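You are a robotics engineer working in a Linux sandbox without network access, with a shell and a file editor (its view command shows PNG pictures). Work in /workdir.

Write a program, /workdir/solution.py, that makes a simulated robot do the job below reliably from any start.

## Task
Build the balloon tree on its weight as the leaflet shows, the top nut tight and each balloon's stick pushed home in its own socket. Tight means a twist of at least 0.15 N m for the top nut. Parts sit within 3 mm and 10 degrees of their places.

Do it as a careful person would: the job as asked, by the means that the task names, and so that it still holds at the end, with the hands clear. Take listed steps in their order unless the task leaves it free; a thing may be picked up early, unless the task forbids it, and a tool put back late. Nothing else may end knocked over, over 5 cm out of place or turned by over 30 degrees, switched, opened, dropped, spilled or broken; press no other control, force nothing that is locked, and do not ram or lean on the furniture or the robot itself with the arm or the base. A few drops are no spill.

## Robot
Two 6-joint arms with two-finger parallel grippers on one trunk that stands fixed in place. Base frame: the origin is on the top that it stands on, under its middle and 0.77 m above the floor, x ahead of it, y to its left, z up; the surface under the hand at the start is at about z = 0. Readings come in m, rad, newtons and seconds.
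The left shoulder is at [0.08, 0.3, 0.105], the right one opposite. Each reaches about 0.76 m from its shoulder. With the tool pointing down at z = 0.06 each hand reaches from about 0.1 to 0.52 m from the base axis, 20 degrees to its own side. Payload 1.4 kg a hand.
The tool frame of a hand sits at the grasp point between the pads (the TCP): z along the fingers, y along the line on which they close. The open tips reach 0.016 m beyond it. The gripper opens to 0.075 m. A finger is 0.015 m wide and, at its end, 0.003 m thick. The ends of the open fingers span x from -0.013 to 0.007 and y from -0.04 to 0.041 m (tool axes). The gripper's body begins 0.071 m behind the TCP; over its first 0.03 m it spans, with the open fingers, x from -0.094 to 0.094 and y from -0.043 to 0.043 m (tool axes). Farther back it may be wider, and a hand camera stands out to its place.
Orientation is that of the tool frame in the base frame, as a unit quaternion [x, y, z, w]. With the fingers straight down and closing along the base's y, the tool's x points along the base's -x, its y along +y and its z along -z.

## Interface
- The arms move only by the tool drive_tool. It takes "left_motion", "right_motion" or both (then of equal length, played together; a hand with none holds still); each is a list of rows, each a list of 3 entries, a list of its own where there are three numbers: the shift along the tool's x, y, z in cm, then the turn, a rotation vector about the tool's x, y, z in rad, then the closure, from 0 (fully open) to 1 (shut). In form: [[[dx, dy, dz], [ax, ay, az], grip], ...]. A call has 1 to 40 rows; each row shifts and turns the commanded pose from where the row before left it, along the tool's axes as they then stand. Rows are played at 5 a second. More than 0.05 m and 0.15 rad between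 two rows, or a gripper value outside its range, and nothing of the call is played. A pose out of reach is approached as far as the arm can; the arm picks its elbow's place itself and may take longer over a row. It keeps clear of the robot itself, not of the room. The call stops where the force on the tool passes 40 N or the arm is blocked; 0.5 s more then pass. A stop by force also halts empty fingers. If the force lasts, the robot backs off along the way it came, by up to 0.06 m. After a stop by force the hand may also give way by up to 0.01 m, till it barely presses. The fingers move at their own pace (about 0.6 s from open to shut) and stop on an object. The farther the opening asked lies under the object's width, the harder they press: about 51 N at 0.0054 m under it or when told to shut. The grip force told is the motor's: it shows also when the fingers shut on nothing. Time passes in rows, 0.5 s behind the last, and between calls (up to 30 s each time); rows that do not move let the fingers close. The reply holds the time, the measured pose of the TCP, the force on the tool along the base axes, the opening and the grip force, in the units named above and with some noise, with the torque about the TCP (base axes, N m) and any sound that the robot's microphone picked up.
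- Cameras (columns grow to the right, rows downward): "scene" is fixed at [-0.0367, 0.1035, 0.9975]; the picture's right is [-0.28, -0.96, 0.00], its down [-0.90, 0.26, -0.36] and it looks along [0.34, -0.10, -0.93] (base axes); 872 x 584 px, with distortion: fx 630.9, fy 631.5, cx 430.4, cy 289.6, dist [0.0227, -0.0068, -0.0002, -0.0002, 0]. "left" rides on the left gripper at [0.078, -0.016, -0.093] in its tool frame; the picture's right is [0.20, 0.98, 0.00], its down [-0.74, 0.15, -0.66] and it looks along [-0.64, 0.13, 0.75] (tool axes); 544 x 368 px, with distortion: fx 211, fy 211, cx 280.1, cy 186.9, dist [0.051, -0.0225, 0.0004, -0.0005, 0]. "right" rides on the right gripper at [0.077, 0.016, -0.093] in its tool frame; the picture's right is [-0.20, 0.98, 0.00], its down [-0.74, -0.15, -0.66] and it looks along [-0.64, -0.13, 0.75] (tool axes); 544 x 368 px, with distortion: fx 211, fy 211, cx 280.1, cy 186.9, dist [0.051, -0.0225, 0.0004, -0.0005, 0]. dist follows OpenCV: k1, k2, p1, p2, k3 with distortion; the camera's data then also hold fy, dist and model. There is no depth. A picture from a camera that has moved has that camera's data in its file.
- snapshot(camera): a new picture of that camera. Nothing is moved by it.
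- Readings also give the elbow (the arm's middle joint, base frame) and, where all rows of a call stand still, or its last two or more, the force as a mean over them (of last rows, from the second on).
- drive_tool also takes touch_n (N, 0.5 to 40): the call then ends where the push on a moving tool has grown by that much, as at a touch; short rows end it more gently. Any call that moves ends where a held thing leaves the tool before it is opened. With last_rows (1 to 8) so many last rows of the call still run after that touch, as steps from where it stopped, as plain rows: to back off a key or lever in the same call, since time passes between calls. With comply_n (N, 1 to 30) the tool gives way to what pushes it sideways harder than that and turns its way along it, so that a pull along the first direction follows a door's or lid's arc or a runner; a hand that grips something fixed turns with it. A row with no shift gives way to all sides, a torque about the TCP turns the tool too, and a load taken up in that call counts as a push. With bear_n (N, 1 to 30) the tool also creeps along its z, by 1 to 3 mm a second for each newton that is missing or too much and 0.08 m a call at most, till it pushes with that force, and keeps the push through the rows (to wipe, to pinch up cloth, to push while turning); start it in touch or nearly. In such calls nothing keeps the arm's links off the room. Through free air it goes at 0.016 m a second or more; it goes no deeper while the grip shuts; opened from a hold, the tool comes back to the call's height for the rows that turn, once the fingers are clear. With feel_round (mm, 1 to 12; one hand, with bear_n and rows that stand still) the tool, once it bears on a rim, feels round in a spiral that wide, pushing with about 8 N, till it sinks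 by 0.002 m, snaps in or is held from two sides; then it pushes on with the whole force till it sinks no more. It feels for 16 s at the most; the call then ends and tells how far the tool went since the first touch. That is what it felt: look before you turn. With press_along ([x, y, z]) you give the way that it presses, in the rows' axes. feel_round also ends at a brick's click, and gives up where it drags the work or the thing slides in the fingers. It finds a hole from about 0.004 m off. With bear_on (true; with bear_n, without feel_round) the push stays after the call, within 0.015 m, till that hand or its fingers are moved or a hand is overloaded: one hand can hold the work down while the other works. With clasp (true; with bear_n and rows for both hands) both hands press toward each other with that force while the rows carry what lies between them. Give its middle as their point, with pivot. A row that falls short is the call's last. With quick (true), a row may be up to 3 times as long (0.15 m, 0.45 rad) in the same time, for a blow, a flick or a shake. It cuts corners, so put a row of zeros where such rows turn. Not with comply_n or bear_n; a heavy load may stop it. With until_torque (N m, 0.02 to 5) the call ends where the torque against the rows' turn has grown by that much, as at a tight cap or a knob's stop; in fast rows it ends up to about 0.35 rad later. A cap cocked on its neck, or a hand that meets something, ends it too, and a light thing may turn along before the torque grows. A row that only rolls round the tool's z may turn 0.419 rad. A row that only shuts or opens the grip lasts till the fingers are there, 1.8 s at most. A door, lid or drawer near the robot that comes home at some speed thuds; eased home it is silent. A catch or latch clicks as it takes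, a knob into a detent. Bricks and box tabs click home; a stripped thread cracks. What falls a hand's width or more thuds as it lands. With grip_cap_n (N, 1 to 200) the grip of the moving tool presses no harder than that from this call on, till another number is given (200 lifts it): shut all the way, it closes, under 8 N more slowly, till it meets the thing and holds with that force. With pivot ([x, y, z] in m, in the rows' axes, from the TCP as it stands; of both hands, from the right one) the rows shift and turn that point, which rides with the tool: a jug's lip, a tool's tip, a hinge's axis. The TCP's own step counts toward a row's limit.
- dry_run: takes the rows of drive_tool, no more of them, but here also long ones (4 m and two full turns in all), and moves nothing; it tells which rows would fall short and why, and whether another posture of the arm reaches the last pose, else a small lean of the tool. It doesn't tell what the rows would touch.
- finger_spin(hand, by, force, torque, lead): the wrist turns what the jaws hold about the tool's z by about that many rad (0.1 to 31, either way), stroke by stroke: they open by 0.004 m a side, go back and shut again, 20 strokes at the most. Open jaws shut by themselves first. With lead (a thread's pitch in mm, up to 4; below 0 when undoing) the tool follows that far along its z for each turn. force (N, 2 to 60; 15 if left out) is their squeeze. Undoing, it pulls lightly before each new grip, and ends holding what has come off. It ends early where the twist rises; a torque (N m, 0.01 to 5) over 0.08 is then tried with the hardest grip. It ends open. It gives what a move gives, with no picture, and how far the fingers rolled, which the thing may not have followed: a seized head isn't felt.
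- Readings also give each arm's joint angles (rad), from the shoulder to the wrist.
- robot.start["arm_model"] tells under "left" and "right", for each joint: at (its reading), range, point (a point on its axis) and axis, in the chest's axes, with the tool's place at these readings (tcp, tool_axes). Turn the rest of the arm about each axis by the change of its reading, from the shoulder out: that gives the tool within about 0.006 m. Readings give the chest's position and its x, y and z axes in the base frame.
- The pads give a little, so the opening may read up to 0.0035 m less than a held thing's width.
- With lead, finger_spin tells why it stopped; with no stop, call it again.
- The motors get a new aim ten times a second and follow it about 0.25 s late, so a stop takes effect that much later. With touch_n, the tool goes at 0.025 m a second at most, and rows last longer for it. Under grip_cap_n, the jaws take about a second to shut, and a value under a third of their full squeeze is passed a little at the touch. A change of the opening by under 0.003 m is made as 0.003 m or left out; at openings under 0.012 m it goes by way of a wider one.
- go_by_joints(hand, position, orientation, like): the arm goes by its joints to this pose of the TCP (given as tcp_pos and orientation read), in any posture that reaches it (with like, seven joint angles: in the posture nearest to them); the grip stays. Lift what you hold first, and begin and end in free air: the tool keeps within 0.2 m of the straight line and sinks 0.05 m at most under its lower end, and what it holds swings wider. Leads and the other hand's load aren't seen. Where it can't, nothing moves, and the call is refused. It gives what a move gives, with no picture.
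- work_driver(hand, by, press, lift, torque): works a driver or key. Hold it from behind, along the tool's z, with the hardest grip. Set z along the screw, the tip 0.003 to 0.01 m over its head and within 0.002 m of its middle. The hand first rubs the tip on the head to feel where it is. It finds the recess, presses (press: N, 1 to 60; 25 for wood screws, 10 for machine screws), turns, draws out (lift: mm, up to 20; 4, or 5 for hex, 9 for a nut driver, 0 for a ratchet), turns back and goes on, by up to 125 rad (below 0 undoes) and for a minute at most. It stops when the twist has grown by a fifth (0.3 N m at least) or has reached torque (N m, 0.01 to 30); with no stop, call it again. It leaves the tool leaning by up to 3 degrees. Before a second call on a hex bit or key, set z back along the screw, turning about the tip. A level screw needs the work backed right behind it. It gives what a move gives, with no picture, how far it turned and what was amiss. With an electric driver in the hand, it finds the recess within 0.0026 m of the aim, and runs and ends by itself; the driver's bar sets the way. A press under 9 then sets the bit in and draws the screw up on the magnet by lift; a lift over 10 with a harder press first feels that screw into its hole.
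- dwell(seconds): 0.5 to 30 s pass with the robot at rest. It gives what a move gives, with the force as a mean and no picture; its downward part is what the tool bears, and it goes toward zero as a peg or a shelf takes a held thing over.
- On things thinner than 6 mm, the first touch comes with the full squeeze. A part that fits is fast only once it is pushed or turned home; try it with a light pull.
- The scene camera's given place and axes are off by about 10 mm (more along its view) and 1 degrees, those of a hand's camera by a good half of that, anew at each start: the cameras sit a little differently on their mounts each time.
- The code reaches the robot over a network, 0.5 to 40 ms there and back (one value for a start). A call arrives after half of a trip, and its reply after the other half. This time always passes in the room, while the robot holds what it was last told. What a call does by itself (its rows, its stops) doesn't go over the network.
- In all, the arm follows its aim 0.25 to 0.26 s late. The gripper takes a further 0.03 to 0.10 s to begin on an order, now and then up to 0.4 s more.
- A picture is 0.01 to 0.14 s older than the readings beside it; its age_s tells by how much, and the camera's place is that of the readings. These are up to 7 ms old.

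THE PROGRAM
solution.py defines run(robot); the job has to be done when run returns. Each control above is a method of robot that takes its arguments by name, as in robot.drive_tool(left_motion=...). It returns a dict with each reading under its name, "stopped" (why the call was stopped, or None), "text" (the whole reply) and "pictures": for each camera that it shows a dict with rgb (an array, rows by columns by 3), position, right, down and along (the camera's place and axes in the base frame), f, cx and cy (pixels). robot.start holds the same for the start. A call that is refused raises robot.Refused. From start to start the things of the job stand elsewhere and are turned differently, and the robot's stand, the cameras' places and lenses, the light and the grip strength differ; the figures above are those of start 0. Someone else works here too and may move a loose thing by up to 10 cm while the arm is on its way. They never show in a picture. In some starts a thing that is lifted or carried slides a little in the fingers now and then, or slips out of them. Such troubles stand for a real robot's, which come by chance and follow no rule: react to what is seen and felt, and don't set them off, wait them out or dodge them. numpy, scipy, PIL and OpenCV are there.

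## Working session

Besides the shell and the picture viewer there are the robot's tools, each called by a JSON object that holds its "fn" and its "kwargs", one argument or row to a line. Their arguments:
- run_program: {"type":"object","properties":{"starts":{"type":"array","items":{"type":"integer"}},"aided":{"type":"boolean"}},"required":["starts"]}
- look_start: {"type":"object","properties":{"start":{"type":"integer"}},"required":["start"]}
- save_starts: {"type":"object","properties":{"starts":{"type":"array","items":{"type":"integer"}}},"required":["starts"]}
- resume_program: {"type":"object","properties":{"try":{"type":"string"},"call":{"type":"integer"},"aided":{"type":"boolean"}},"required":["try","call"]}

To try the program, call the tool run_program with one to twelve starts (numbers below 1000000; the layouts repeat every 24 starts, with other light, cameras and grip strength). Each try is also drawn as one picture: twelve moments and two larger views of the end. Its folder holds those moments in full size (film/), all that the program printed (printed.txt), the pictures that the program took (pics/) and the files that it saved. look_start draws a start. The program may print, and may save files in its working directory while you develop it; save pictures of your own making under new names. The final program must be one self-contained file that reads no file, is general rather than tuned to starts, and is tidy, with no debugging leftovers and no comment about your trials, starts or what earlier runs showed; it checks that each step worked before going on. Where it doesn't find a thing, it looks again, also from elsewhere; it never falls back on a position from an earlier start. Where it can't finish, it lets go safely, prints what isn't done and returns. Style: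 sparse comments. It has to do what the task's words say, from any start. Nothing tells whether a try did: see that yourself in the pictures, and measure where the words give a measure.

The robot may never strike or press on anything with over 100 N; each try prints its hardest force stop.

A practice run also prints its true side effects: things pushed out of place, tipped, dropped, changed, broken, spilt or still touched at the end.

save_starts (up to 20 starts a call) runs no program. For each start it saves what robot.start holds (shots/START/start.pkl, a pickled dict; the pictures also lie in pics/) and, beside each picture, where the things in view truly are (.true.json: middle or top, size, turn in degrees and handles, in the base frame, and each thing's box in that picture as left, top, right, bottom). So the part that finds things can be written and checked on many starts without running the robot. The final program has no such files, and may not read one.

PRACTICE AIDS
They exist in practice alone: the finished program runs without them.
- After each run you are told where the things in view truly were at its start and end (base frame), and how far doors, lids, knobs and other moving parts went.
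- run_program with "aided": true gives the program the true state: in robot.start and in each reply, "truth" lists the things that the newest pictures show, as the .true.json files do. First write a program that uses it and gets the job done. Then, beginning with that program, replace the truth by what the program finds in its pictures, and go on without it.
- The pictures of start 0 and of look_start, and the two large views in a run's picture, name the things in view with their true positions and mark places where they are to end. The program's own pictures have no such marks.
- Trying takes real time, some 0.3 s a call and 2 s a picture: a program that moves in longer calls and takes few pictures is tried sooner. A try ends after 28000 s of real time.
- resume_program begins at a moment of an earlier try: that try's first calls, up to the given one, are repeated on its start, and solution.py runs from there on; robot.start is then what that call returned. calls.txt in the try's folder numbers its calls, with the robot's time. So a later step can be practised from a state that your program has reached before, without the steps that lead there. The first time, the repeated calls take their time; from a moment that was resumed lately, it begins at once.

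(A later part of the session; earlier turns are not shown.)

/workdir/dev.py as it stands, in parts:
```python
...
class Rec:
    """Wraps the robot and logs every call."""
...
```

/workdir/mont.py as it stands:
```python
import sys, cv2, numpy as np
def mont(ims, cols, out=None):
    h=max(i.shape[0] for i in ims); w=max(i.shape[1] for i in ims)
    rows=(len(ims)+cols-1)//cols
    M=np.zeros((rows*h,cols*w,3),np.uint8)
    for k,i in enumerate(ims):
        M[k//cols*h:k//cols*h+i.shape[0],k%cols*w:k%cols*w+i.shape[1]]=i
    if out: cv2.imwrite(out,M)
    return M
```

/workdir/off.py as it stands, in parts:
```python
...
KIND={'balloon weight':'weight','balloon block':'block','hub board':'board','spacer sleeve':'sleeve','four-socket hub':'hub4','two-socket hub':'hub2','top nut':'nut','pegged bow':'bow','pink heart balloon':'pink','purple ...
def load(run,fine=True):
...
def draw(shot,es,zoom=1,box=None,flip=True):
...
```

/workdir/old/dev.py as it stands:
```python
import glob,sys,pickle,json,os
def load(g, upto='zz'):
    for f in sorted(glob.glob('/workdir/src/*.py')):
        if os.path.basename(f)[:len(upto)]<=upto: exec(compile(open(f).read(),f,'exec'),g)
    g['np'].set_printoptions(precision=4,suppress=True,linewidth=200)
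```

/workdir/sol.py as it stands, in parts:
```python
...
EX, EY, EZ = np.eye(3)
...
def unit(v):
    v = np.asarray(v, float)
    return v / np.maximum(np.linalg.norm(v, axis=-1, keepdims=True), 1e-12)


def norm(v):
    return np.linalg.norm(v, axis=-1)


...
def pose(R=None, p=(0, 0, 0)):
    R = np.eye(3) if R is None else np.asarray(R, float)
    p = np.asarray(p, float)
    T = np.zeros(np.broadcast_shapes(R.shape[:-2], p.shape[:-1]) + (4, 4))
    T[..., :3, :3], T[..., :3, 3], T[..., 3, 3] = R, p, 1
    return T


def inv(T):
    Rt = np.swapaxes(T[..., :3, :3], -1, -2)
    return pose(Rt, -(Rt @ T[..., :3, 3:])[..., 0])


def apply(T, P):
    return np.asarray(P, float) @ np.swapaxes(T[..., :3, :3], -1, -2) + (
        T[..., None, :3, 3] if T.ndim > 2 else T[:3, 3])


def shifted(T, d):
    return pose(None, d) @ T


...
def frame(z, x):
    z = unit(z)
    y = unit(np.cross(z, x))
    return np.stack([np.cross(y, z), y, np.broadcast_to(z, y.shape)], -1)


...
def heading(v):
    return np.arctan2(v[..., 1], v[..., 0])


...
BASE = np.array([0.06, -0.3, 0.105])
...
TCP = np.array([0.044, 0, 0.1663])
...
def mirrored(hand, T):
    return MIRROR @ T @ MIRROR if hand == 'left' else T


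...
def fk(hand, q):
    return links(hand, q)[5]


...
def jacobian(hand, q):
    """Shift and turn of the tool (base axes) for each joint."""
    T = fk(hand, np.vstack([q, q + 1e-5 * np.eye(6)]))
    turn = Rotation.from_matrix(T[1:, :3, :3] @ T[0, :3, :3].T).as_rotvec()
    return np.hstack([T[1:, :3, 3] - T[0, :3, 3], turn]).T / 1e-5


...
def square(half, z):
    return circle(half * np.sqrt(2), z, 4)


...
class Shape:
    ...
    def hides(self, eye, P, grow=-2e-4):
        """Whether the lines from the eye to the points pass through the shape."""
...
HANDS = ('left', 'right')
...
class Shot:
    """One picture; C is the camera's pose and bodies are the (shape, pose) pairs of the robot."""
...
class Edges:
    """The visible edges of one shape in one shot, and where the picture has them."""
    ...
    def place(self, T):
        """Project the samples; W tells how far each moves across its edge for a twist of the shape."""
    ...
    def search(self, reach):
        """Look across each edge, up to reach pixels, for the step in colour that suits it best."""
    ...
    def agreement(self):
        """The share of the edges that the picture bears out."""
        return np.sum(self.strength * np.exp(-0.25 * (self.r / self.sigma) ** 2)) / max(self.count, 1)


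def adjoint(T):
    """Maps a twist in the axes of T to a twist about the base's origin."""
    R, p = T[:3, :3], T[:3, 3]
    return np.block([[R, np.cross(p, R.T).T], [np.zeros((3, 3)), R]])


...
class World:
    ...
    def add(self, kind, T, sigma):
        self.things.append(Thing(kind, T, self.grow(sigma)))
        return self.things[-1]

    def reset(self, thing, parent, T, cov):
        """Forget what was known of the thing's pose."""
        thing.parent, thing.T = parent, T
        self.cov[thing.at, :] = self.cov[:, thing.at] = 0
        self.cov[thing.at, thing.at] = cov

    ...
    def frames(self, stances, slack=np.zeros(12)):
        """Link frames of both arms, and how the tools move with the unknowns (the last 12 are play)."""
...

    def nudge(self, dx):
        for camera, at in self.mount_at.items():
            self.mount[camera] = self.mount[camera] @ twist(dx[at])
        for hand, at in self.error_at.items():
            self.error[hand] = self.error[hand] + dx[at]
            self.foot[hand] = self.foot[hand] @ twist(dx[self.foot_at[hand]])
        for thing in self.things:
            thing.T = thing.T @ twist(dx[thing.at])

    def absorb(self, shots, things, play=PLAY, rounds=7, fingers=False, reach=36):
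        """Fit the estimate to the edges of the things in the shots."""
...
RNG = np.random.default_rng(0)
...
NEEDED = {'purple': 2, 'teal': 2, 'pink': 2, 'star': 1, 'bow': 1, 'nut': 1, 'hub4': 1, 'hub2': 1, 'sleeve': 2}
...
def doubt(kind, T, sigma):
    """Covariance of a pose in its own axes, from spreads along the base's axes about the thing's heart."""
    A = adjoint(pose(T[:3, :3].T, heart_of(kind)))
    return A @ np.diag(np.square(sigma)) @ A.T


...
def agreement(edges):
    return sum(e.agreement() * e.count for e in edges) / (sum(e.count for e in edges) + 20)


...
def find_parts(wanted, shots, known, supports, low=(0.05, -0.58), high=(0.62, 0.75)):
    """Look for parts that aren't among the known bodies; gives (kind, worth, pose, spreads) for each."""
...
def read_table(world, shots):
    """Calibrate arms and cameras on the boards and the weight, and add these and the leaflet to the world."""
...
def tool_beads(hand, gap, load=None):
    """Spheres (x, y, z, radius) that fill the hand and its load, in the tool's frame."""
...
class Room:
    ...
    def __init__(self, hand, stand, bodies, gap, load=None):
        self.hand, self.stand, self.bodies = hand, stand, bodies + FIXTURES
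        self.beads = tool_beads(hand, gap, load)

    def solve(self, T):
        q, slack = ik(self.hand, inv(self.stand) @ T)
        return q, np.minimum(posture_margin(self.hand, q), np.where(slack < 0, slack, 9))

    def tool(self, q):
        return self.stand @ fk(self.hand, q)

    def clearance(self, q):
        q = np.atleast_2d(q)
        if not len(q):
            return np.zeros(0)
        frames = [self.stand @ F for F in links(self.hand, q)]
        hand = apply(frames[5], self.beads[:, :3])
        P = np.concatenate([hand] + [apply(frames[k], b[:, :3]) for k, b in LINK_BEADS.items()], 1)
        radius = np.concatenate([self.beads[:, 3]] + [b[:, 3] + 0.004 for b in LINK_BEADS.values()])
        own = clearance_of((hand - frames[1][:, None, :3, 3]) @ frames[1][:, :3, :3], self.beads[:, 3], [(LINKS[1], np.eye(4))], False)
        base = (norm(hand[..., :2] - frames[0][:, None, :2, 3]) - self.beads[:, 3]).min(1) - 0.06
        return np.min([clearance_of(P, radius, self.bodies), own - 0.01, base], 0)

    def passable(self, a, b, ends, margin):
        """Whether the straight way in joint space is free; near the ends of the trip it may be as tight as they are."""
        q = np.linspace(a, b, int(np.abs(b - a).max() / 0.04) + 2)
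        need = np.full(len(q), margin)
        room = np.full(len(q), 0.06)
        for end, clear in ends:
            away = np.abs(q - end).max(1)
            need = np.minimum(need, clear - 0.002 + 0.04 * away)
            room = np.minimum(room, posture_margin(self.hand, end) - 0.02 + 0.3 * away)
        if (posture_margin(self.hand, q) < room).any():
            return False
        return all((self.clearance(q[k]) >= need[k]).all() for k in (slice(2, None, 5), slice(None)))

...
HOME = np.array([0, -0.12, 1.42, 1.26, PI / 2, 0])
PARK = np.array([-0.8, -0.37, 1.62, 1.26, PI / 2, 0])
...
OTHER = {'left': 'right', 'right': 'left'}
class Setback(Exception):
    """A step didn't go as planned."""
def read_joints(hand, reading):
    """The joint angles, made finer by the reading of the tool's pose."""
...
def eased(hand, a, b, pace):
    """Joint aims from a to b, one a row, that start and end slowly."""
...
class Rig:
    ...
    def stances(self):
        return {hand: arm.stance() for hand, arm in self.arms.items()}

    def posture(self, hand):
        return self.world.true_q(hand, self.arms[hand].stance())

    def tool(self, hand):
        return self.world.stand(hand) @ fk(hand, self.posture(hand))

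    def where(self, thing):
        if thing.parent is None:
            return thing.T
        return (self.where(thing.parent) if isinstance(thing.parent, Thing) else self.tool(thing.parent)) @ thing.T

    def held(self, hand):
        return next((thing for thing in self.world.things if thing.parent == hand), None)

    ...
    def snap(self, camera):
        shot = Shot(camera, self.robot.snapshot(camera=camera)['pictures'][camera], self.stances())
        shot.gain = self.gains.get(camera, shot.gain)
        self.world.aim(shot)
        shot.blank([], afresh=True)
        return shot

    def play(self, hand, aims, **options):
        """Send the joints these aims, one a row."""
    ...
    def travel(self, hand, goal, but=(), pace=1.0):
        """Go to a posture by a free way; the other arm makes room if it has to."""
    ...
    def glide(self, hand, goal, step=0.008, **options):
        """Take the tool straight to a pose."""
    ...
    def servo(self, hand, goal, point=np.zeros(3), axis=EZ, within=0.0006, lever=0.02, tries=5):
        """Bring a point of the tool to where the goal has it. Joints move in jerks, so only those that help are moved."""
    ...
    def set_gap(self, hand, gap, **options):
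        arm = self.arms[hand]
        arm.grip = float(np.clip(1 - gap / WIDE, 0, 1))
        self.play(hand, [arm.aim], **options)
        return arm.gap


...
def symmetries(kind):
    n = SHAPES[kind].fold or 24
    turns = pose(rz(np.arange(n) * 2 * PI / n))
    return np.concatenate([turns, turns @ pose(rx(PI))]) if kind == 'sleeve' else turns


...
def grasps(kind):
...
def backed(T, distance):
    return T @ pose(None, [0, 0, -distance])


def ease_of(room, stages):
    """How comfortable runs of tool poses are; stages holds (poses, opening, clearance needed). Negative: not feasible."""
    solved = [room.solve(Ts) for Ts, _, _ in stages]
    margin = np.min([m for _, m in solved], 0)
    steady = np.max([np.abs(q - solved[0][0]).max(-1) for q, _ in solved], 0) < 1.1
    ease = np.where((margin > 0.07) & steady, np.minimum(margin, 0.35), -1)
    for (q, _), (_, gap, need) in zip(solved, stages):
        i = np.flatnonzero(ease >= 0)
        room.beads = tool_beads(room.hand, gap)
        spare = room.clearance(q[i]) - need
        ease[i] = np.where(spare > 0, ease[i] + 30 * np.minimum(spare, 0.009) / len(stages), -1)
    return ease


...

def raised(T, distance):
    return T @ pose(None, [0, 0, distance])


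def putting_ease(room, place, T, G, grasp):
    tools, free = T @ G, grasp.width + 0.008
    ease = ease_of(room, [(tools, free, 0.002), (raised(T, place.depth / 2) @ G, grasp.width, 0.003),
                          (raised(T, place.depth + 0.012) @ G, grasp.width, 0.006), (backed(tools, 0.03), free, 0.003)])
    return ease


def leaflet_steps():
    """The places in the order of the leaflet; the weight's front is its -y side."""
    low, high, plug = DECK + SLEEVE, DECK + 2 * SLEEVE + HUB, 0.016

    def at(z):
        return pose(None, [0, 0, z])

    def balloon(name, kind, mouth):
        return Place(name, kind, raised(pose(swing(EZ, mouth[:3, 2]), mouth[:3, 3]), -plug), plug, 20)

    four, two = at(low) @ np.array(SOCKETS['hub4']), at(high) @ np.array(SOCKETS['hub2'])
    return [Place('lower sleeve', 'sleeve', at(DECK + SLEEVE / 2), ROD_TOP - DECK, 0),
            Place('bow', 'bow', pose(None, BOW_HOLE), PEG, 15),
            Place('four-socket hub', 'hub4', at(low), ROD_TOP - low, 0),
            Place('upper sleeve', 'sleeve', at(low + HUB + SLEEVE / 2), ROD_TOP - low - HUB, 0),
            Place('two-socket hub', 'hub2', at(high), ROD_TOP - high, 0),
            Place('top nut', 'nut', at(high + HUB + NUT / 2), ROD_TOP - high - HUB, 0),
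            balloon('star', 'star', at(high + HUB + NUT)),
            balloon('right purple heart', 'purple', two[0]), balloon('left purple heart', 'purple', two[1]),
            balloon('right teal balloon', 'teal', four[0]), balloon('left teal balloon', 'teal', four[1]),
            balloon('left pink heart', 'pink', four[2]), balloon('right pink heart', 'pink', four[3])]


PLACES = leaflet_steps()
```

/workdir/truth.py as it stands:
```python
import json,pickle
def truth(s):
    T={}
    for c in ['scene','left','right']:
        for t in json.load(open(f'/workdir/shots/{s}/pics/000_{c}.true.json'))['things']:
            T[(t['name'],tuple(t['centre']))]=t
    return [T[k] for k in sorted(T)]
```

```bash
cd /workdir && cat > t26.py <<'E'
from truth import truth
import numpy as np
S={'balloon weight':'W','balloon block':'BL','hub board':'BO','spacer sleeve':'sl','four-socket hub':'h4','two-socket hub':'h2','top nut':'nut','pegged bow':'bow','pink heart balloon':'pk','purple heart balloon':'pu','teal round balloon':'te','gold star balloon':'st'}
for s in range(24):
    out='%2d'%s
    for t in truth(s):
        if t['name'] not in S or t['name'] in('balloon block','hub board'): continue
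        c=np.array(t['centre'])*100; k=S[t['name']]
        if k=='W': out+=' W(%.0f,%.0f,y%d)'%(c[0],c[1],t['yaw'])
        elif t['tilt']>3 or k in('bow',): out+=' %s(%.0f,%.0f,%.1f t%d)'%(k,*c,t['tilt'])
    print(out)
print([ (t['name'],t['centre'],t['size'],t.get('yaw')) for t in truth(0) if t['name'] not in S])
E
python t26.py
```

```text
 0 W(36,-0,y22) bow(28,-36,1.8 t129) sl(43,-31,1.1 t90) te(44,22,3.4 t83) nut(32,-42,1.3 t90)
 1 W(24,4,y21) bow(24,-32,2.0 t180) pu(18,14,1.1 t83) nut(30,-28,1.3 t90) h2(27,-17,3.1 t4)
 2 W(25,3,y-9) st(47,36,1.2 t82) bow(23,-32,1.6 t39) nut(34,-33,1.3 t90)
 3 W(37,0,y-166) st(45,35,2.1 t100) bow(23,-26,2.5 t0) nut(26,-15,3.1 t90)
 4 W(33,5,y-13) st(40,32,3.4 t82) bow(24,-22,2.5 t0) te(17,33,2.1 t98) nut(28,-27,2.1 t128)
 5 W(34,6,y14) bow(24,-20,2.5 t0) pk(35,23,7.3 t5) pu(18,15,1.1 t83)
 6 W(28,-2,y71) st(42,31,3.4 t81) bow(22,-33,2.0 t0) pu(16,12,1.2 t83) te(34,37,2.2 t99) h2(29,-18,3.1 t4)
 7 W(26,1,y-119) bow(22,-26,2.5 t0) sl(30,-35,1.1 t90) te(38,37,2.2 t99) nut(36,-34,1.3 t90)
 8 W(25,1,y-15) st(42,23,3.4 t82) bow(23,-33,2.0 t0) te(48,-10,1.2 t83) nut(23,-25,3.1 t90)
 9 W(28,-8,y-9) st(41,21,3.4 t81) bow(23,-31,2.5 t0) pu(14,6,1.1 t83) te(18,35,1.2 t83) te(45,11,3.4 t83) nut(32,-31,3.1 t90) h2(29,-23,3.1 t4)
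10 W(27,-2,y-16) bow(29,-33,2.0 t0) sl(35,-35,1.1 t90) nut(24,-19,3.1 t90) h2(32,-18,3.1 t4)
11 W(30,-4,y10) st(41,26,3.4 t81) bow(26,-38,2.0 t0) sl(37,-17,1.1 t90)
12 W(31,-3,y-1) bow(23,-28,2.5 t0) pu(21,11,2.1 t98) te(15,28,1.2 t83) nut(26,-21,3.1 t90) h2(30,-20,3.1 t4)
13 W(36,-0,y-37) st(41,30,3.4 t81) bow(23,-26,2.5 t0) sl(48,-26,1.2 t180) te(15,30,1.2 t83) nut(30,-33,1.3 t90)
14 W(26,-2,y106) bow(26,-33,2.0 t0) te(18,66,1.4 t87) te(42,-6,1.2 t83) h2(29,-18,3.1 t4)
15 W(32,-2,y-1) st(36,32,3.4 t82) bow(24,-28,2.5 t0) pu(13,5,2.0 t97) nut(33,-34,1.3 t90)
16 W(32,-2,y-179) bow(23,-30,2.5 t0) pu(13,10,1.1 t83) h2(29,-22,3.1 t4)
17 W(31,1,y-91) bow(33,-32,1.7 t37) te(49,-6,1.4 t88) nut(28,-22,3.1 t90) h2(21,-34,1.4 t90)
18 W(30,1,y169) bow(23,-26,2.5 t0) pu(17,14,2.1 t98) te(52,-4,1.2 t83) nut(29,-21,3.1 t90)
19 W(24,-5,y-78) st(36,27,3.4 t82) bow(22,-37,2.0 t0) te(39,-12,1.3 t85) nut(23,-28,3.1 t90) h2(29,-23,3.1 t4)
20 W(26,-0,y-36) bow(24,-32,2.0 t0) te(29,7,4.0 t119) nut(26,-19,3.1 t90) h2(30,-16,3.1 t4)
21 W(31,6,y-51) bow(23,-21,2.5 t0) nut(26,-30,1.3 t90)
22 W(25,-3,y83) bow(36,-32,1.6 t39) pu(15,8,1.2 t83) nut(25,-17,3.1 t90)
23 W(26,-3,y9) bow(32,-40,1.8 t129) te(16,17,3.4 t83) nut(23,-38,1.3 t90)
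[]
```

```bash
cd /workdir && cat > t27.py <<'E'
from off import *
X=[];Y=[]
for run in ['010_start0','010_start6','010_start1','010_start2']:
    D=pickle.load(open('runs/%s/data.pkl'%run,'rb'))
    for l in D['log']:
        h=l['h']; r=l['rep']; q=read_joints(h,r); J=jacobian(h,q)
        w=np.r_[r[h+'_ft_force'],r[h+'_wrist_torque']]
        X.append(l['qc']-q); Y.append(J.T@w)
X=np.array(X);Y=np.array(Y); print(len(X))
for j in range(6):
    A=np.c_[X[:,j],np.ones(len(X))]; c=np.linalg.lstsq(A,Y[:,j],rcond=None)[0]; print(j,c,'res',np.std(Y[:,j]-A@c),'sd',Y[:,j].std(), X[:,j].std())
print(np.c_[X*1e3,Y][:14].round(2))
print(D['log'][0]['rep']['text'])
E
python t27.py; cat exp2.py | head -40
```

```text
288
0 [-43.3541  -0.1311] res 0.38285972177012423 sd 0.4765892534348009 0.006546631191173576
1 [-27.9458   0.1353] res 0.7197673206103544 sd 0.7819581878383614 0.01093557711374683
2 [-84.7804   0.2459] res 0.6239182764368507 sd 1.4264726186090804 0.01513073927530981
3 [-31.2271   0.0604] res 0.6922530260731411 sd 0.8034207161194269 0.013057999773392288
4 [5.874  0.0397] res 0.22081205845175847 sd 0.233979162816666 0.013173903931293392
5 [-6.6087 -0.0289] res 0.11478276040290768 sd 0.13471506238482683 0.010670784669898918
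[[ -2.23 -12.78  19.78 -10.53 -10.34  -4.87   0.27  -0.68  -2.06  -1.31  -0.15   0.1 ]
 [ -6.03 -13.98  16.68 -17.   -10.12  -7.05   0.21  -0.62  -1.93  -1.19  -0.15   0.12]
 [  3.67   5.39  19.25   9.05 -20.45  20.04  -0.33  -0.74  -0.95  -0.23  -0.09  -0.08]
 [ -4.43  11.99 -19.66 -10.21 -20.25  -5.36   1.34   0.36   1.97   1.13   0.42  -0.14]
 [  8.14 -12.01 -14.74   7.83  18.32  -5.9   -0.34   0.82   1.31   0.14   0.28  -0.04]
 [  2.1   15.07 -22.1  -16.39  17.12  11.86  -1.05   0.78   2.62   2.     0.14  -0.41]
 [  2.01 -12.13  17.84  11.6  -14.29 -14.39  -0.42  -0.57  -1.89  -1.21   0.38   0.19]
 [ -8.92  11.42 -16.64 -17.06 -16.05 -16.92   0.1    1.07   2.57   1.78  -0.     0.02]
 [ -0.21  -8.2   17.31  14.56 -10.77 -17.89  -0.04  -0.54  -1.63  -1.03   0.16  -0.16]
 [  2.36   8.95  -1.76   8.77  25.81 -17.29  -1.02   0.12   0.96   0.54  -0.08   0.2 ]
 [  6.61  -6.43  15.5   -9.8   23.01  14.81   0.46  -0.13  -1.15  -0.36   0.31  -0.27]
 [ -2.48  12.42 -18.03  10.97 -11.77  -2.51   0.41   0.94   2.35   1.36  -0.46   0.3 ]
 [ -6.33 -10.73 -15.22 -22.95  14.36  12.15   0.18   0.94   1.55   0.72  -0.14  -0.03]
 [  4.84   7.17  19.     5.37 -19.73  12.95  -0.35  -0.73  -0.92  -0.22  -0.05  -0.1 ]]
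t: 3.7
left_tcp_pos: [0.2322, 0.4764, 0.2679]
left_orientation: [-0.372, 0.876, 0.123, 0.283]
left_ft_force: [2.7, 0.2, 5.0]
left_wrist_torque: [-0.05, 0.05, 0.12]
left_finger_gap: 0.075
left_grip_force: 0.2
left_joint angles: [-0.792, -0.354, 0.0, 1.597, 1.272, 1.581, 0.007]
left_elbow: [0.0097, 0.249, 0.353]
right_tcp_pos: [0.3981, -0.2936, 0.1247]
right_orientation: [0.001, 1.0, 0.005, -0.001]
right_ft_force: [-0.5, 0.1, -0.5]
right_wrist_torque: [0.03, -0.04, 0.0]
right_finger_gap: 0.075
right_grip_force: 0.0
right_joint angles: [0.012, 0.435, 0.0, 1.295, 1.414, 1.56, 0.014]
right_elbow: [0.1911, -0.2981, 0.3441]
left joints allow a turn about the tool's z of: [2.269, -2.269]
chest position: [-0.0002, 0.0001, 0.1052]
chest axes: [[1.0, 0.0, 0.0], [0.0, 1.0, 0.0], [0.0, 0.0, 1.0]]
import dev,pickle; from sol import *
def run(robot):
    r=dev.Rec(robot); arms={h:Arm(h,r.start) for h in HANDS}
    def play(h,aims,grip=0):
        a=arms[h]; rows=rows_between(h,[a.aim]+list(aims),grip)
        for i in range(0,len(rows),40): rep=r.drive_tool(**{h+'_motion':rows[i:i+40]})
        a.aim=aims[-1]
        for x in arms.values(): x.note(rep)
    def goto(h,*qs,grip=0):
        aims=[arms[h].aim]
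        for q in qs: aims+=eased(h,aims[-1],q,1)
        play(h,aims[1:]+[qs[-1]],grip)
    for h in HANDS: goto(h,HOME)
    rng=np.random.default_rng(0); out=[]
    rooms={h:Room(h,np.eye(4),[],.03) for h in HANDS}
    for trial in range(6):
        while True:
            q=rng.uniform(Q_LOW,Q_HIGH); T=fk('left',q)
            if posture_margin('left',q)>.25 and norm(T[:3,3]-[.3,0,.27])<.06 and T[1,2]<-.5 and -.7<T[2,2]<.1 and abs(q[5])<1.6: break
        goto('left',q,grip=.6); TL=T; bodies=arm_bodies(links('left',q),.03)
        for k in range(14):
            while True:
                T=pose(Rotation.random(random_state=rng).as_matrix(),TL[:3,3]+rng.normal(size=3)*.008); back=T@pose(None,[0,0,-.12])
                qq,m=rooms['right'].solve(np.array([T,back]))
                if m.min()>.15 and angle(T[:3,2],TL[:3,2])>1.2 and Room('right',np.eye(4),bodies,.03).clearance(qq[1])[0]>.04: break
            aims=np.linspace(arms['right'].aim,qq[1],6); Ts=list(fk('right',aims))+[back@pose(None,[0,0,.004*j]) for j in range(1,36)]
            rows=[[(100*d[:3]).tolist(),d[3:].tolist(),.6] for d in (untwist(inv(a)@b) for a,b in zip(Ts,Ts[1:]))]
            rep=r.dry_run(right_motion=rows)
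            if trial==0 and k<3: print(rep['text'][:700]); print({k:v for k,v in rep.items() if k not in('text','pictures','truth')})
            out.append((q,Ts[1:],{k:v for k,v in rep.items() if k not in('pictures','truth')}))
        goto('left',HOME)
    pickle.dump(out,open('data.pkl','wb'))
```

```bash
cd /workdir && cat >> t27.py <<'E'
print('---')
Js=[];W=[]
for run in ['010_start0','010_start6','010_start1','010_start2']:
    D=pickle.load(open('runs/%s/data.pkl'%run,'rb'))
    for l in D['log']:
        h=l['h']; r=l['rep']; q=read_joints(h,r); Js.append(jacobian(h,q)); W.append(np.r_[r[h+'_ft_force'],r[h+'_wrist_torque']])
Js=np.array(Js);W=np.array(W)
for name,M in (('full',np.linalg.pinv(Js.transpose(0,2,1))),('force',np.linalg.pinv(Js[:,:3].transpose(0,2,1))))+tuple(('damp%g'%l,np.linalg.solve(Js@Js.transpose(0,2,1)+l*l*np.eye(6),Js)) for l in (.02,.05,.1)):
    for sl in (slice(0,3),slice(3,6)):
        A=(M[:,sl]*X[:,None,:]).reshape(-1,6)
        if not len(A): continue
        y=W[:,sl].ravel(); c=np.linalg.lstsq(A,y,rcond=None)[0]; print(name,sl.start,c.round(1),'res %.3f of %.3f'%(np.std(y-A@c),y.std()))
E
python t27.py | sed -n '/^---/,$p'
```

```text
---
full 0 [-29.2 -38.  -43.9   2.3 -27.4   6.5] res 1.235 of 2.692
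full 3 [ 2.  -0.5  0.1 -4.3 -3.9 -2.9] res 0.040 of 0.075
force 0 [ -44.9  -32.3 -104.3   -3.7    7.   -30.3] res 1.574 of 2.692
damp0.02 0 [-29.7 -38.6 -44.9   2.2 -27.9   6.6] res 1.235 of 2.692
damp0.02 3 [ 2.1 -0.5  0.1 -4.4 -3.9 -2.9] res 0.040 of 0.075
damp0.05 0 [-32.8 -41.9 -50.    1.8 -30.4   7.1] res 1.235 of 2.692
damp0.05 3 [ 2.3 -0.5  0.1 -4.8 -4.  -3.3] res 0.039 of 0.075
damp0.1 0 [-43.5 -51.2 -67.1   0.5 -36.5   8. ] res 1.249 of 2.692
damp0.1 3 [ 2.4 -0.6  0.  -5.9 -4.4 -4.2] res 0.037 of 0.075
```

```bash
cd /workdir && python - <<'E'
import re
s=open('src/i_plan.py').read()
a=s.index('def ease_of'); b=s.index('def leaflet_steps')
new='''def raised(T, distance):
    return T @ pose(None, [0, 0, distance])


def ease_of(room, stages):
    """How comfortable runs of tool poses are, or -1; each stage is (poses, opening, clearance needed)."""
    solved = [room.solve(Ts) for Ts, _, _ in stages]
    margin = np.min([m for _, m in solved], 0)
    steady = np.max([np.abs(q - solved[0][0]).max(-1) for q, _ in solved], 0) < 1.1
    ease = np.where((margin > 0.07) & steady, np.minimum(margin, 0.35), -1)
    for (q, _), (_, gap, need) in zip(solved, stages):
        i = np.flatnonzero(ease >= 0)
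        spare = room.clearance(q[i], tool_beads(room.hand, gap)) - need
        ease[i] = np.where(spare > 0, ease[i] + 30 * np.minimum(spare, 0.009) / len(stages), -1)
    return ease


def rated(room, poses, candidates, stages):
    """For each grasp that works at one of the thing's poses: (ease, the best such pose)."""
    out = {}
    for width in {grasp.width for grasp in candidates}:
        group = [grasp for grasp in candidates if grasp.width == width]
        T, G = np.repeat(poses, len(group), 0), np.tile([grasp.G for grasp in group], (len(poses), 1, 1))
        ease = ease_of(room, stages(T, G, group[0])).reshape(len(poses), -1)
        out.update({g: (e.max() + g.merit, poses[e.argmax()]) for g, e in zip(group, ease.T) if e.max() >= 0})
    return out


APPROACH, LIFT = 0.045, 0.035


def taking(T, G, grasp):
    tools = T @ G
    return [(tools, grasp.opening, 0.0015), (backed(tools, APPROACH / 2), grasp.opening, 0.004),
            (backed(tools, APPROACH), grasp.opening, 0.006), (shifted(tools, LIFT * EZ), grasp.width, 0.003)]


class Place:
    """Where a part belongs in the weight's frame, and how far above that (along its z) it starts to go in."""

    def __init__(self, name, kind, T, depth, push):
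        self.name, self.kind, self.T, self.depth, self.push = name, kind, T, depth, push

    def putting(self, T, G, grasp):
        tools, free = T @ G, grasp.width + 0.008
        return [(tools, free, 0.002), (raised(T, self.depth / 2) @ G, grasp.width, 0.003),
                (raised(T, self.depth + 0.012) @ G, grasp.width, 0.006), (backed(tools, 0.03), free, 0.003)]


'''
open('src/i_plan.py','w').write(s[:a]+new+s[b:])
s=open('src/g_room.py').read()
s=s.replace('''    def clearance(self, q):
        q = np.atleast_2d(q)
''','''    def clearance(self, q, beads=None):
        q, beads = np.atleast_2d(q), self.beads if beads is None else beads
''')
a=s.index('        hand = apply(frames[5], self.beads'); b=s.index('    def passable')
s=s[:a]+s[a:b].replace('self.beads','beads')+s[b:]
open('src/g_room.py','w').write(s)
s=open('src/e_world.py').read()
s=s.replace('''    def nudge(self, dx):''','''    def memo(self):
        return self.cov.copy(), dict(self.mount), dict(self.error), dict(self.foot), [thing.T for thing in self.things]

    def recall(self, memo):
        self.cov, self.mount, self.error, self.foot = (part.copy() for part in memo[:4])
        for thing, T in zip(self.things, memo[4]):
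            thing.T = T

    def nudge(self, dx):''')
open('src/e_world.py','w').write(s)
E
cat > src/j_watch.py <<'E'


# ---------------------------------------------------------------- keeping track of things

SURVEY = np.array([[0.32, -0.25, 1.96, 1.33, 0.91, 1.94], [-0.84, -0.1, 1.82, 1.28, 0.76, 1.89], [0.39, -0.32, 1.73, 1.45, 1.61, 0.79],
                   [0.6, -0.02, 1.57, 1.16, 2.18, 1.93], [1.29, -0.39, 1.76, 1.45, 1.79, 0.88], HOME, [0.04, -0.53, 1.87, 1.32, 1.49, -1.4],
                   [0.65, -0.17, 1.85, 1.37, 2.21, -1.9], [1.26, -0.53, 2.15, 1.32, 2.35, -1.4], [-0.74, -0.21, 1.62, 1.43, 1.5, -1.79]])
STAR = np.vstack([np.zeros(3), np.eye(3), -np.eye(3)])


def attitudes_of_tool(hand, toward, n):
    """Random turns of the tool, of the kind that the arm can take up near a point."""
    q = RNG.uniform([-0.6, 0, 0, 1.1, 0.35, -1.9], [0.6, 0, 0, 3.3, 2.8, 1.9], (n, 6))
    q[:, 0] += heading(apply(mirrored(hand, pose(None, -BASE)), toward) * [1, -1 if hand == 'left' else 1, 1])
    return fk(hand, q)[:, :3, :3]


def sharpness(eye, point):
    """How well a picture from the eye pins the point down in each direction."""
    v = unit(point - eye)
    return (np.eye(3) - 0.93 * v[..., None] * v[..., None, :]) / np.maximum(norm(point - eye), 0.11)[..., None, None] ** 2


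def seen_share(eye, point, bodies):
    P = point + 0.009 * STAR + 0.022 * unit(eye - point)
    hidden = np.zeros(len(P), bool)
    for shape, T in bodies:
        hidden |= shape.hides((eye - T[:3, 3]) @ T[:3, :3], (P - T[:3, 3]) @ T[:3, :3])
    return 1 - hidden.mean()


class Watcher(Rig):
    """Finds the things, and checks on them."""

    def sweep(self, hand, postures):
        aims = [self.arms[hand].aim]
        for q in postures:
            aims += eased(hand, aims[-1], q, 1)
        if self.play(hand, aims[1:] + aims[-1:])['stopped']:
            raise Setback('the %s arm was held up' % hand)

    def survey(self):
        shots = [Shot(camera, picture, self.stances()) for camera, picture in self.robot.start['pictures'].items()]
        for hand in HANDS:
            self.sweep(hand, [HOME, PARK])
        shots.append(self.snap('scene'))
        for hand in HANDS:
            for q in SURVEY:
                self.sweep(hand, [q])
                shots.append(self.snap(hand))
            self.sweep(hand, [PARK])
        self.gains = read_table(self.world, shots)
        self.block, self.board, self.weight, self.leaflet = self.world.things
        known = [(thing.shape, thing.T) for thing in self.world.things]
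        for kind, _, T, sigma in find_parts(NEEDED, shots, known, known[:2]):
            self.world.reset(self.world.add(kind, T, np.zeros(6)), None, T, doubt(kind, T, sigma / 2))
        return shots

    def tree(self):
        return [thing for thing in self.world.things if self.weight in (thing, thing.parent)]

    def look(self, cameras, things=()):
        return self.study([self.snap(camera) for camera in cameras], things)

    def study(self, shots, things):
        """Refine the estimate; gives those of the things that the shots don't show where they should be."""
        things = list(dict.fromkeys([*things, self.block, self.board, *self.tree()]))
        memo, lost = self.world.memo(), []
        while True:
            edges = self.world.absorb(shots, [thing for thing in things if thing not in lost])
            for thing in things:
                own = [e for (_, key), e in edges.items() if key is thing]
                if thing not in lost:
                    thing.seen, thing.agreement = sum(e.count for e in own), agreement(own)
            amiss = [t for t in things if t not in lost and t.seen > 25 and t.agreement < 0.2 * t.seen / (t.seen + 20)]
            if not amiss:
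                return lost
            lost += amiss
            self.world.recall(memo)

    def eye(self, hand):
        return (self.tool(hand) @ self.world.mount[hand])[:3, 3]

    def vantage(self, hand, point, eyes=(), keep_off=(), nearest=0.12):
        """A posture from which the hand's camera adds most to what the eyes see of the point."""
        n, mount, here = 3000, self.world.mount[hand], self.posture(hand)
        ray = unit(np.c_[RNG.uniform(-0.65, 0.65, n), RNG.uniform(-0.55, -0.15, n), np.ones(n)])
        spot = apply(mount, ray * RNG.uniform(nearest, nearest + 0.1, (n, 1)))
        R = attitudes_of_tool(hand, point, n)
        tools = pose(R, point - (R @ spot[..., None])[..., 0])
        room = self.room(hand)
        room.bodies += keep_off
        q, margin = room.solve(tools)
        there = inv(self.tool(hand) @ mount)
        x, y, z = apply(there, point)
        if abs(x) < 0.8 * z and -0.62 * z < y < -0.1 * z:
            q[0], margin[0], tools[0] = here, 1, self.tool(hand)
        known = sum(sharpness(eye, point) for eye in eyes) + np.eye(3)
        places = (tools @ mount)[:, :3, 3]
        blur = np.log(np.trace(np.linalg.inv(known + sharpness(places, point)), axis1=1, axis2=2))
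        cost = blur + 0.1 * np.minimum(norm(q - here), 1) + 0.05 * norm(q - here)
        order = np.flatnonzero(margin > 0.15)
        order = order[np.argsort(cost[order])][:400]
        order = order[room.clearance(q[order]) > 0.018][:40]
        if not len(order):
            raise Setback('no place to look from')
        bodies = self.bodies((hand,))
        return q[min(order, key=lambda i: cost[i] - 2 * seen_share(places[i], point, bodies))]
E
cat > src/k_job.py <<'E'


# ---------------------------------------------------------------- handling things

GRIPPED = np.array([0.0015, 0.0005, 0.0015, 0.03, 0.07, 0.04])
SLIDE = np.array([0.001, 0.0003, 0.001, 0.015, 0.04, 0.02])
NUDGED = np.diag(np.square([0.001, 0.001, 0, 0, 0, 0.012]))


def in_hand_doubt(T, sigma):
    """Covariance of a held thing's pose, from spreads along the tool's axes about the TCP."""
    A = adjoint(inv(T))
    return A @ np.diag(np.square(sigma)) @ A.T


class Handler(Watcher):
    """Takes things, carries them and lets them go."""

    def take_options(self, hand, thing):
        room = self.room(hand, (OTHER[hand], thing), laden=False)
        return rated(room, self.where(thing) @ symmetries(thing.kind), grasps(thing.kind), taking)

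    def put_options(self, hand, place, candidates, but=()):
        room = self.room(hand, (OTHER[hand], *but), laden=False)
        return rated(room, self.weight.T @ place.T @ symmetries(place.kind), candidates, place.putting)

    def reach(self, hand, T, **options):
        self.travel(hand, self.room(hand).solve(T)[0], **options)

    def grip(self, hand, thing, grasp, S):
        """From in front of the thing: look, go in and shut the fingers. S is the symmetry under which the grasp is meant."""
        for back in (APPROACH / 2, 0):
            if thing in self.look([hand], [thing]):
                raise Setback('the %s is not where it was' % thing.kind)
            self.glide(hand, backed(self.where(thing) @ S @ grasp.G, back))
        self.servo(hand, self.where(thing) @ S @ grasp.G, within=0.0012, tries=2)
        gap = self.set_gap(hand, 0)
        if not -0.0045 < gap - grasp.width < 0.004:
            raise Setback('the fingers did not shut on the %s' % thing.kind)
        T = inv(self.tool(hand)) @ self.where(thing)
        spot = T @ S @ grasp.spot
        axis = spot[:3, 2] * [1, 0, 1]
        side = np.sign(spot[1, 1]) * EY if thing.shape.fold and grasp.name not in ('stick', 'socket', 'peg', 'dome') else spot[:3, 1]
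        T = pose(frame(axis, np.cross(side, axis)), spot[:3, 3] * [1, 0, 1]) @ inv(spot) @ T
        self.world.reset(thing, hand, T, in_hand_doubt(T, GRIPPED))

    def take(self, hand, thing, grasp, T):
        S = inv(self.where(thing)) @ T
        self.set_gap(hand, grasp.opening)
        self.reach(hand, backed(T @ grasp.G, APPROACH))
        self.grip(hand, thing, grasp, S)

    def lift(self, hand):
        thing = self.held(hand)
        self.glide(hand, shifted(self.tool(hand), LIFT * EZ))
        if thing in self.look([hand], [thing]):
            raise Setback('the %s did not come along' % thing.kind)
E
cat > x.py <<'E'
"""Experiment helpers: checkpoints and reports."""
import dev,pickle,os,sys; from sol import *
import sol
from off import KIND,draw
def save(job,tag):
    r=job.robot; job.robot=None
    pickle.dump((r.n,job),open(tag+'.pkl','wb')); job.robot=r; print('checkpoint',tag,'call',r.n,'t',r.log[-1][2].get('t') if r.log else None)
def restore(robot,run,tag):
    n,job=pickle.load(open('/workdir/runs/%s/%s.pkl'%(run,tag),'rb')); job.robot=dev.Rec(robot,n); return job
def rep(job,tag,h=None):
    r=job.robot; last=[l for l in r.log if l[0]!='snapshot'][-1][2]; out='%s #%d t%.0f'%(tag,r.n,last['t'])
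    if h: a=job.arms[h]; out+=' gap %.1f F%s lag%s'%(a.gap*1e3,a.force.round(1),((a.aim-a.q)*1e3).round().astype(int))
    print(out)
def seen(job,things): print('   seen',' '.join('%s %d/%.2f'%(t.kind,t.seen,t.agreement) for t in things))
def true(job,*kinds): print('   true',' | '.join('%s %s y%s t%s'%(KIND[t['name']],t['centre'],t.get('yaw'),t.get('tilt')) for t in job.robot.truth or [] if KIND.get(t['name']) in kinds))
def desc(g):
    z=(inv(g.spot)@g.G)[:3,2]; return '%s a%d z%.0f'%(g.name,np.degrees(np.arctan2(z[0],-z[2])),g.spot[2,3]*1e3)
_study=Watcher.study
def study(s,shots,things):
    lost=_study(s,shots,things); shown=list(dict.fromkeys([*things,*s.tree()]))
    print('   look #%d %s:'%(s.robot.n,'+'.join(x.camera[0] for x in shots)),' '.join('%s %d/%.2f%s'%(t.kind,t.seen,t.agreement,'!'*(t in lost)) for t in shown if t.seen))
    for k,x in enumerate(shots):
        if x.camera=='scene': continue
        es=[]; B=s.bodies(HANDS)+[(t.shape,s.where(t)) for t in s.world.things if t.parent in HANDS]
        for t in shown:
            T=s.where(t); e=Edges(x,t.shape,T,x.bodies+[b for b in B if norm(b[1]-T).max()>1e-9])
            if e.count>2: e.place(T); e.search(np.full(e.count,1.5)); es.append(e)
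        x.n='%d%s'%(s.robot.n,x.camera[0]); cv2.imwrite('look_%03d%s.jpg'%(s.robot.n,x.camera[0]),draw(x,es,2))
    return lost
Watcher.study=study
E
cat > exp3.py <<'E'
from x import *
def run(robot):
    job=Handler(dev.Rec(robot)); shots=job.survey()
    print([(t.kind,t.T[:3,3].round(3)) for t in job.world.things]); save(job,'survey')
E
cat > solution.py <<'E'
import sys; sys.path.insert(0,'/workdir')
from exp3 import run
E
python -c "import x" && cat > t28.py <<'E'
from x import *
from off import load
start,shots=load('010_start2')
class R: pass
r=R(); r.start=start
job=Handler(r); job.gains=read_table(job.world,shots); job.block,job.board,job.weight,job.leaflet=job.world.things
known=[(t.shape,t.T) for t in job.world.things]
for kind,_,T,sigma in find_parts(NEEDED,shots,known,known[:2]): job.world.reset(job.world.add(kind,T,np.zeros(6)),None,T,doubt(kind,T,sigma/2))
for h in HANDS: job.arms[h].q=job.arms[h].aim=PARK.copy()
for t in job.world.things[2:]:
    if t.kind=='leaflet': continue
    t0=time.time(); out=''
    for h in HANDS:
        o=job.take_options(h,t); g=max(o,key=lambda g:o[g][0],default=None); out+=' | %s %d'%(h,len(o))+(' %.2f %s'%(o[g][0],desc(g)) if g else '')
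    print(t.kind,t.T[:3,3].round(2),out,'%.1fs'%(time.time()-t0))
t0=time.time(); q=job.vantage('left',np.array([.25,0,.13]),[np.array([.25,-.1,.22])]); print(q,time.time()-t0,(fk('left',q)@job.world.mount['left'])[:3,3])
E
python t28.py
```

```text
weight [0.25 0.03 0.  ]  | left 26 0.66 rod a24 z70 | right 37 0.66 rod a48 z70 0.2s
purple [0.2  0.17 0.01]  | left 4 0.70 body a11 z106 | right 4 0.88 body a59 z106 0.1s
purple [0.35 0.28 0.01]  | left 5 0.65 body a-11 z106 | right 0 0.0s
teal [0.42 0.21 0.01]  | left 6 0.72 body a36 z103 | right 3 0.88 body a84 z103 0.1s
teal [0.2  0.28 0.01]  | left 0 | right 0 0.0s
pink [0.35 0.17 0.01]  | left 4 0.80 body a24 z106 | right 3 0.88 body a59 z106 0.1s
pink [0.27 0.32 0.  ]  | left 12 0.63 body a0 z106 | right 1 0.86 body a59 z106 0.0s
star [0.46 0.43 0.  ]  | left 11 0.39 stick a72 z32 | right 0 0.1s
bow [ 0.23 -0.32  0.01]  | left 0 | right 11 0.35 dome a-35 z8 0.1s
nut [ 0.34 -0.33  0.01]  | left 0 | right 24 0.53 body a48 z0 0.1s
hub4 [ 0.38 -0.18  0.02]  | left 5 0.52 socket a-11 z17 | right 23 0.54 socket a24 z17 0.0s
hub2 [ 0.31 -0.2   0.02]  | left 5 0.50 socket a72 z14 | right 26 0.67 body a0 z10 0.0s
sleeve [ 0.39 -0.3   0.03]  | left 0 | right 44 0.49 body a131 z-4 0.2s
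sleeve [ 0.25 -0.15  0.03]  | left 32 0.45 body a24 z0 | right 36 0.48 body a-24 z4 0.2s
[0.5435 0.5858 1.3751 1.3136 0.6485 0.1951] 0.03995180130004883 [0.2638 0.0805 0.216 ]
```

{"fn": "run_program", "kwargs": {
  "starts": [21],
  "aided": true
}}

```text
start 21: the program ran to its end; ended at 83 s after 45 calls; force stops 0; side effects: none; picture: runs/012_start21/film.png
truly, at the start (base frame, m): balloon weight middle [0.306, 0.058, 0.064], turned -51.0 degrees; pegged bow middle [0.23, -0.213, 0.025], turned -90.0 degrees; spacer sleeve middle [0.282, -0.089, 0.03], turned -60.0 degrees; four-socket hub middle [0.38, -0.131, 0.032], turned -90.0 degrees; spacer sleeve middle [0.45, -0.157, 0.012], turned -151.0 degrees; two-socket hub middle [0.356, -0.242, 0.03], turned 74.0 degrees; pink heart balloon middle [0.272, 0.355, 0.073], turned -85.0 degrees; pink heart balloon middle [0.342, 0.216, 0.073], turned -74.0 degrees; teal round balloon middle [0.196, 0.32, 0.076], turned -89.0 degrees; teal round balloon middle [0.413, 0.248, 0.076], turned -89.0 degrees; purple heart balloon middle [0.197, 0.214, 0.073], turned -89.0 degrees; purple heart balloon middle [0.341, 0.32, 0.073], turned -67.0 degrees; gold star balloon middle [0.414, 0.358, 0.07], turned -89.0 degrees; top nut middle [0.257, -0.301, 0.013], turned -63.0 degrees; balloon block middle [0.307, 0.285, 0.011], turned -89.0 degrees; hub board middle [0.305, -0.168, 0.009], turned -90.0 degrees
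truly, at the end (base frame, m): balloon weight middle [0.306, 0.058, 0.064], turned -51.0 degrees; pegged bow middle [0.23, -0.213, 0.025], turned -90.0 degrees; spacer sleeve middle [0.282, -0.089, 0.03], turned -60.0 degrees; four-socket hub middle [0.38, -0.131, 0.032], turned -90.0 degrees; spacer sleeve middle [0.45, -0.157, 0.012], turned -151.0 degrees; two-socket hub middle [0.356, -0.242, 0.03], turned 74.0 degrees; pink heart balloon middle [0.272, 0.355, 0.073], turned -85.0 degrees; pink heart balloon middle [0.342, 0.216, 0.073], turned -74.0 degrees; teal round balloon middle [0.196, 0.32, 0.076], turned -89.0 degrees; teal round balloon middle [0.413, 0.248, 0.076], turned -89.0 degrees; purple heart balloon middle [0.197, 0.214, 0.073], turned -89.0 degrees; purple heart balloon middle [0.341, 0.32, 0.073], turned -67.0 degrees; gold star balloon middle [0.414, 0.358, 0.07], turned -89.0 degrees; top nut middle [0.257, -0.301, 0.013], turned -63.0 degrees; hair roller middle [0.25, -0.704, 0.133], turned -180.0 degrees; hair roller middle [0.3, -0.704, 0.133], turned -180.0 degrees
truly, parts that move: white drawer unit top drawer slides from 0 (shut) to 250 (open) mm: 0 at the start, 0 to 0 on the way, 0 at the end
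[('block', array([ 0.304,  0.282, -0.   ])), ('board', array([ 0.299, -0.171, -0.   ])), ('weight', array([0.301, 0.055, 0.   ])), ('leaflet', array([ 0.644, -0.067,  0.   ])), ('purple', array([0.196, 0.21 , 0.005])), ('purple', array([0.34 , 0.32 , 0.005])), ('teal', array([0.412, 0.245, 0.005])), ('teal', array([0.196, 0.319, 0.005])), ('pink', array([0.34 , 0.21 , 0.005])), ('pink', array([0.267, 0.354, 0.005])), ('star', array([0.411, 0.354, 0.003])), ('bow', array([ 0.223, -0.216,  0.018])), ('nut', array([ 0.25 , -0.304,  0.013])), ('hub4', array([ 0.374, -0.135,  0.019])), ('hub2', array([ 0.349, -0.246,  0.019])), ('sleeve', array([ 0.444, -0.161,  0.012])), ('sleeve', array([ 0.277, -0.092,  0.029]))]
checkpoint survey call 45 t 83.0
```

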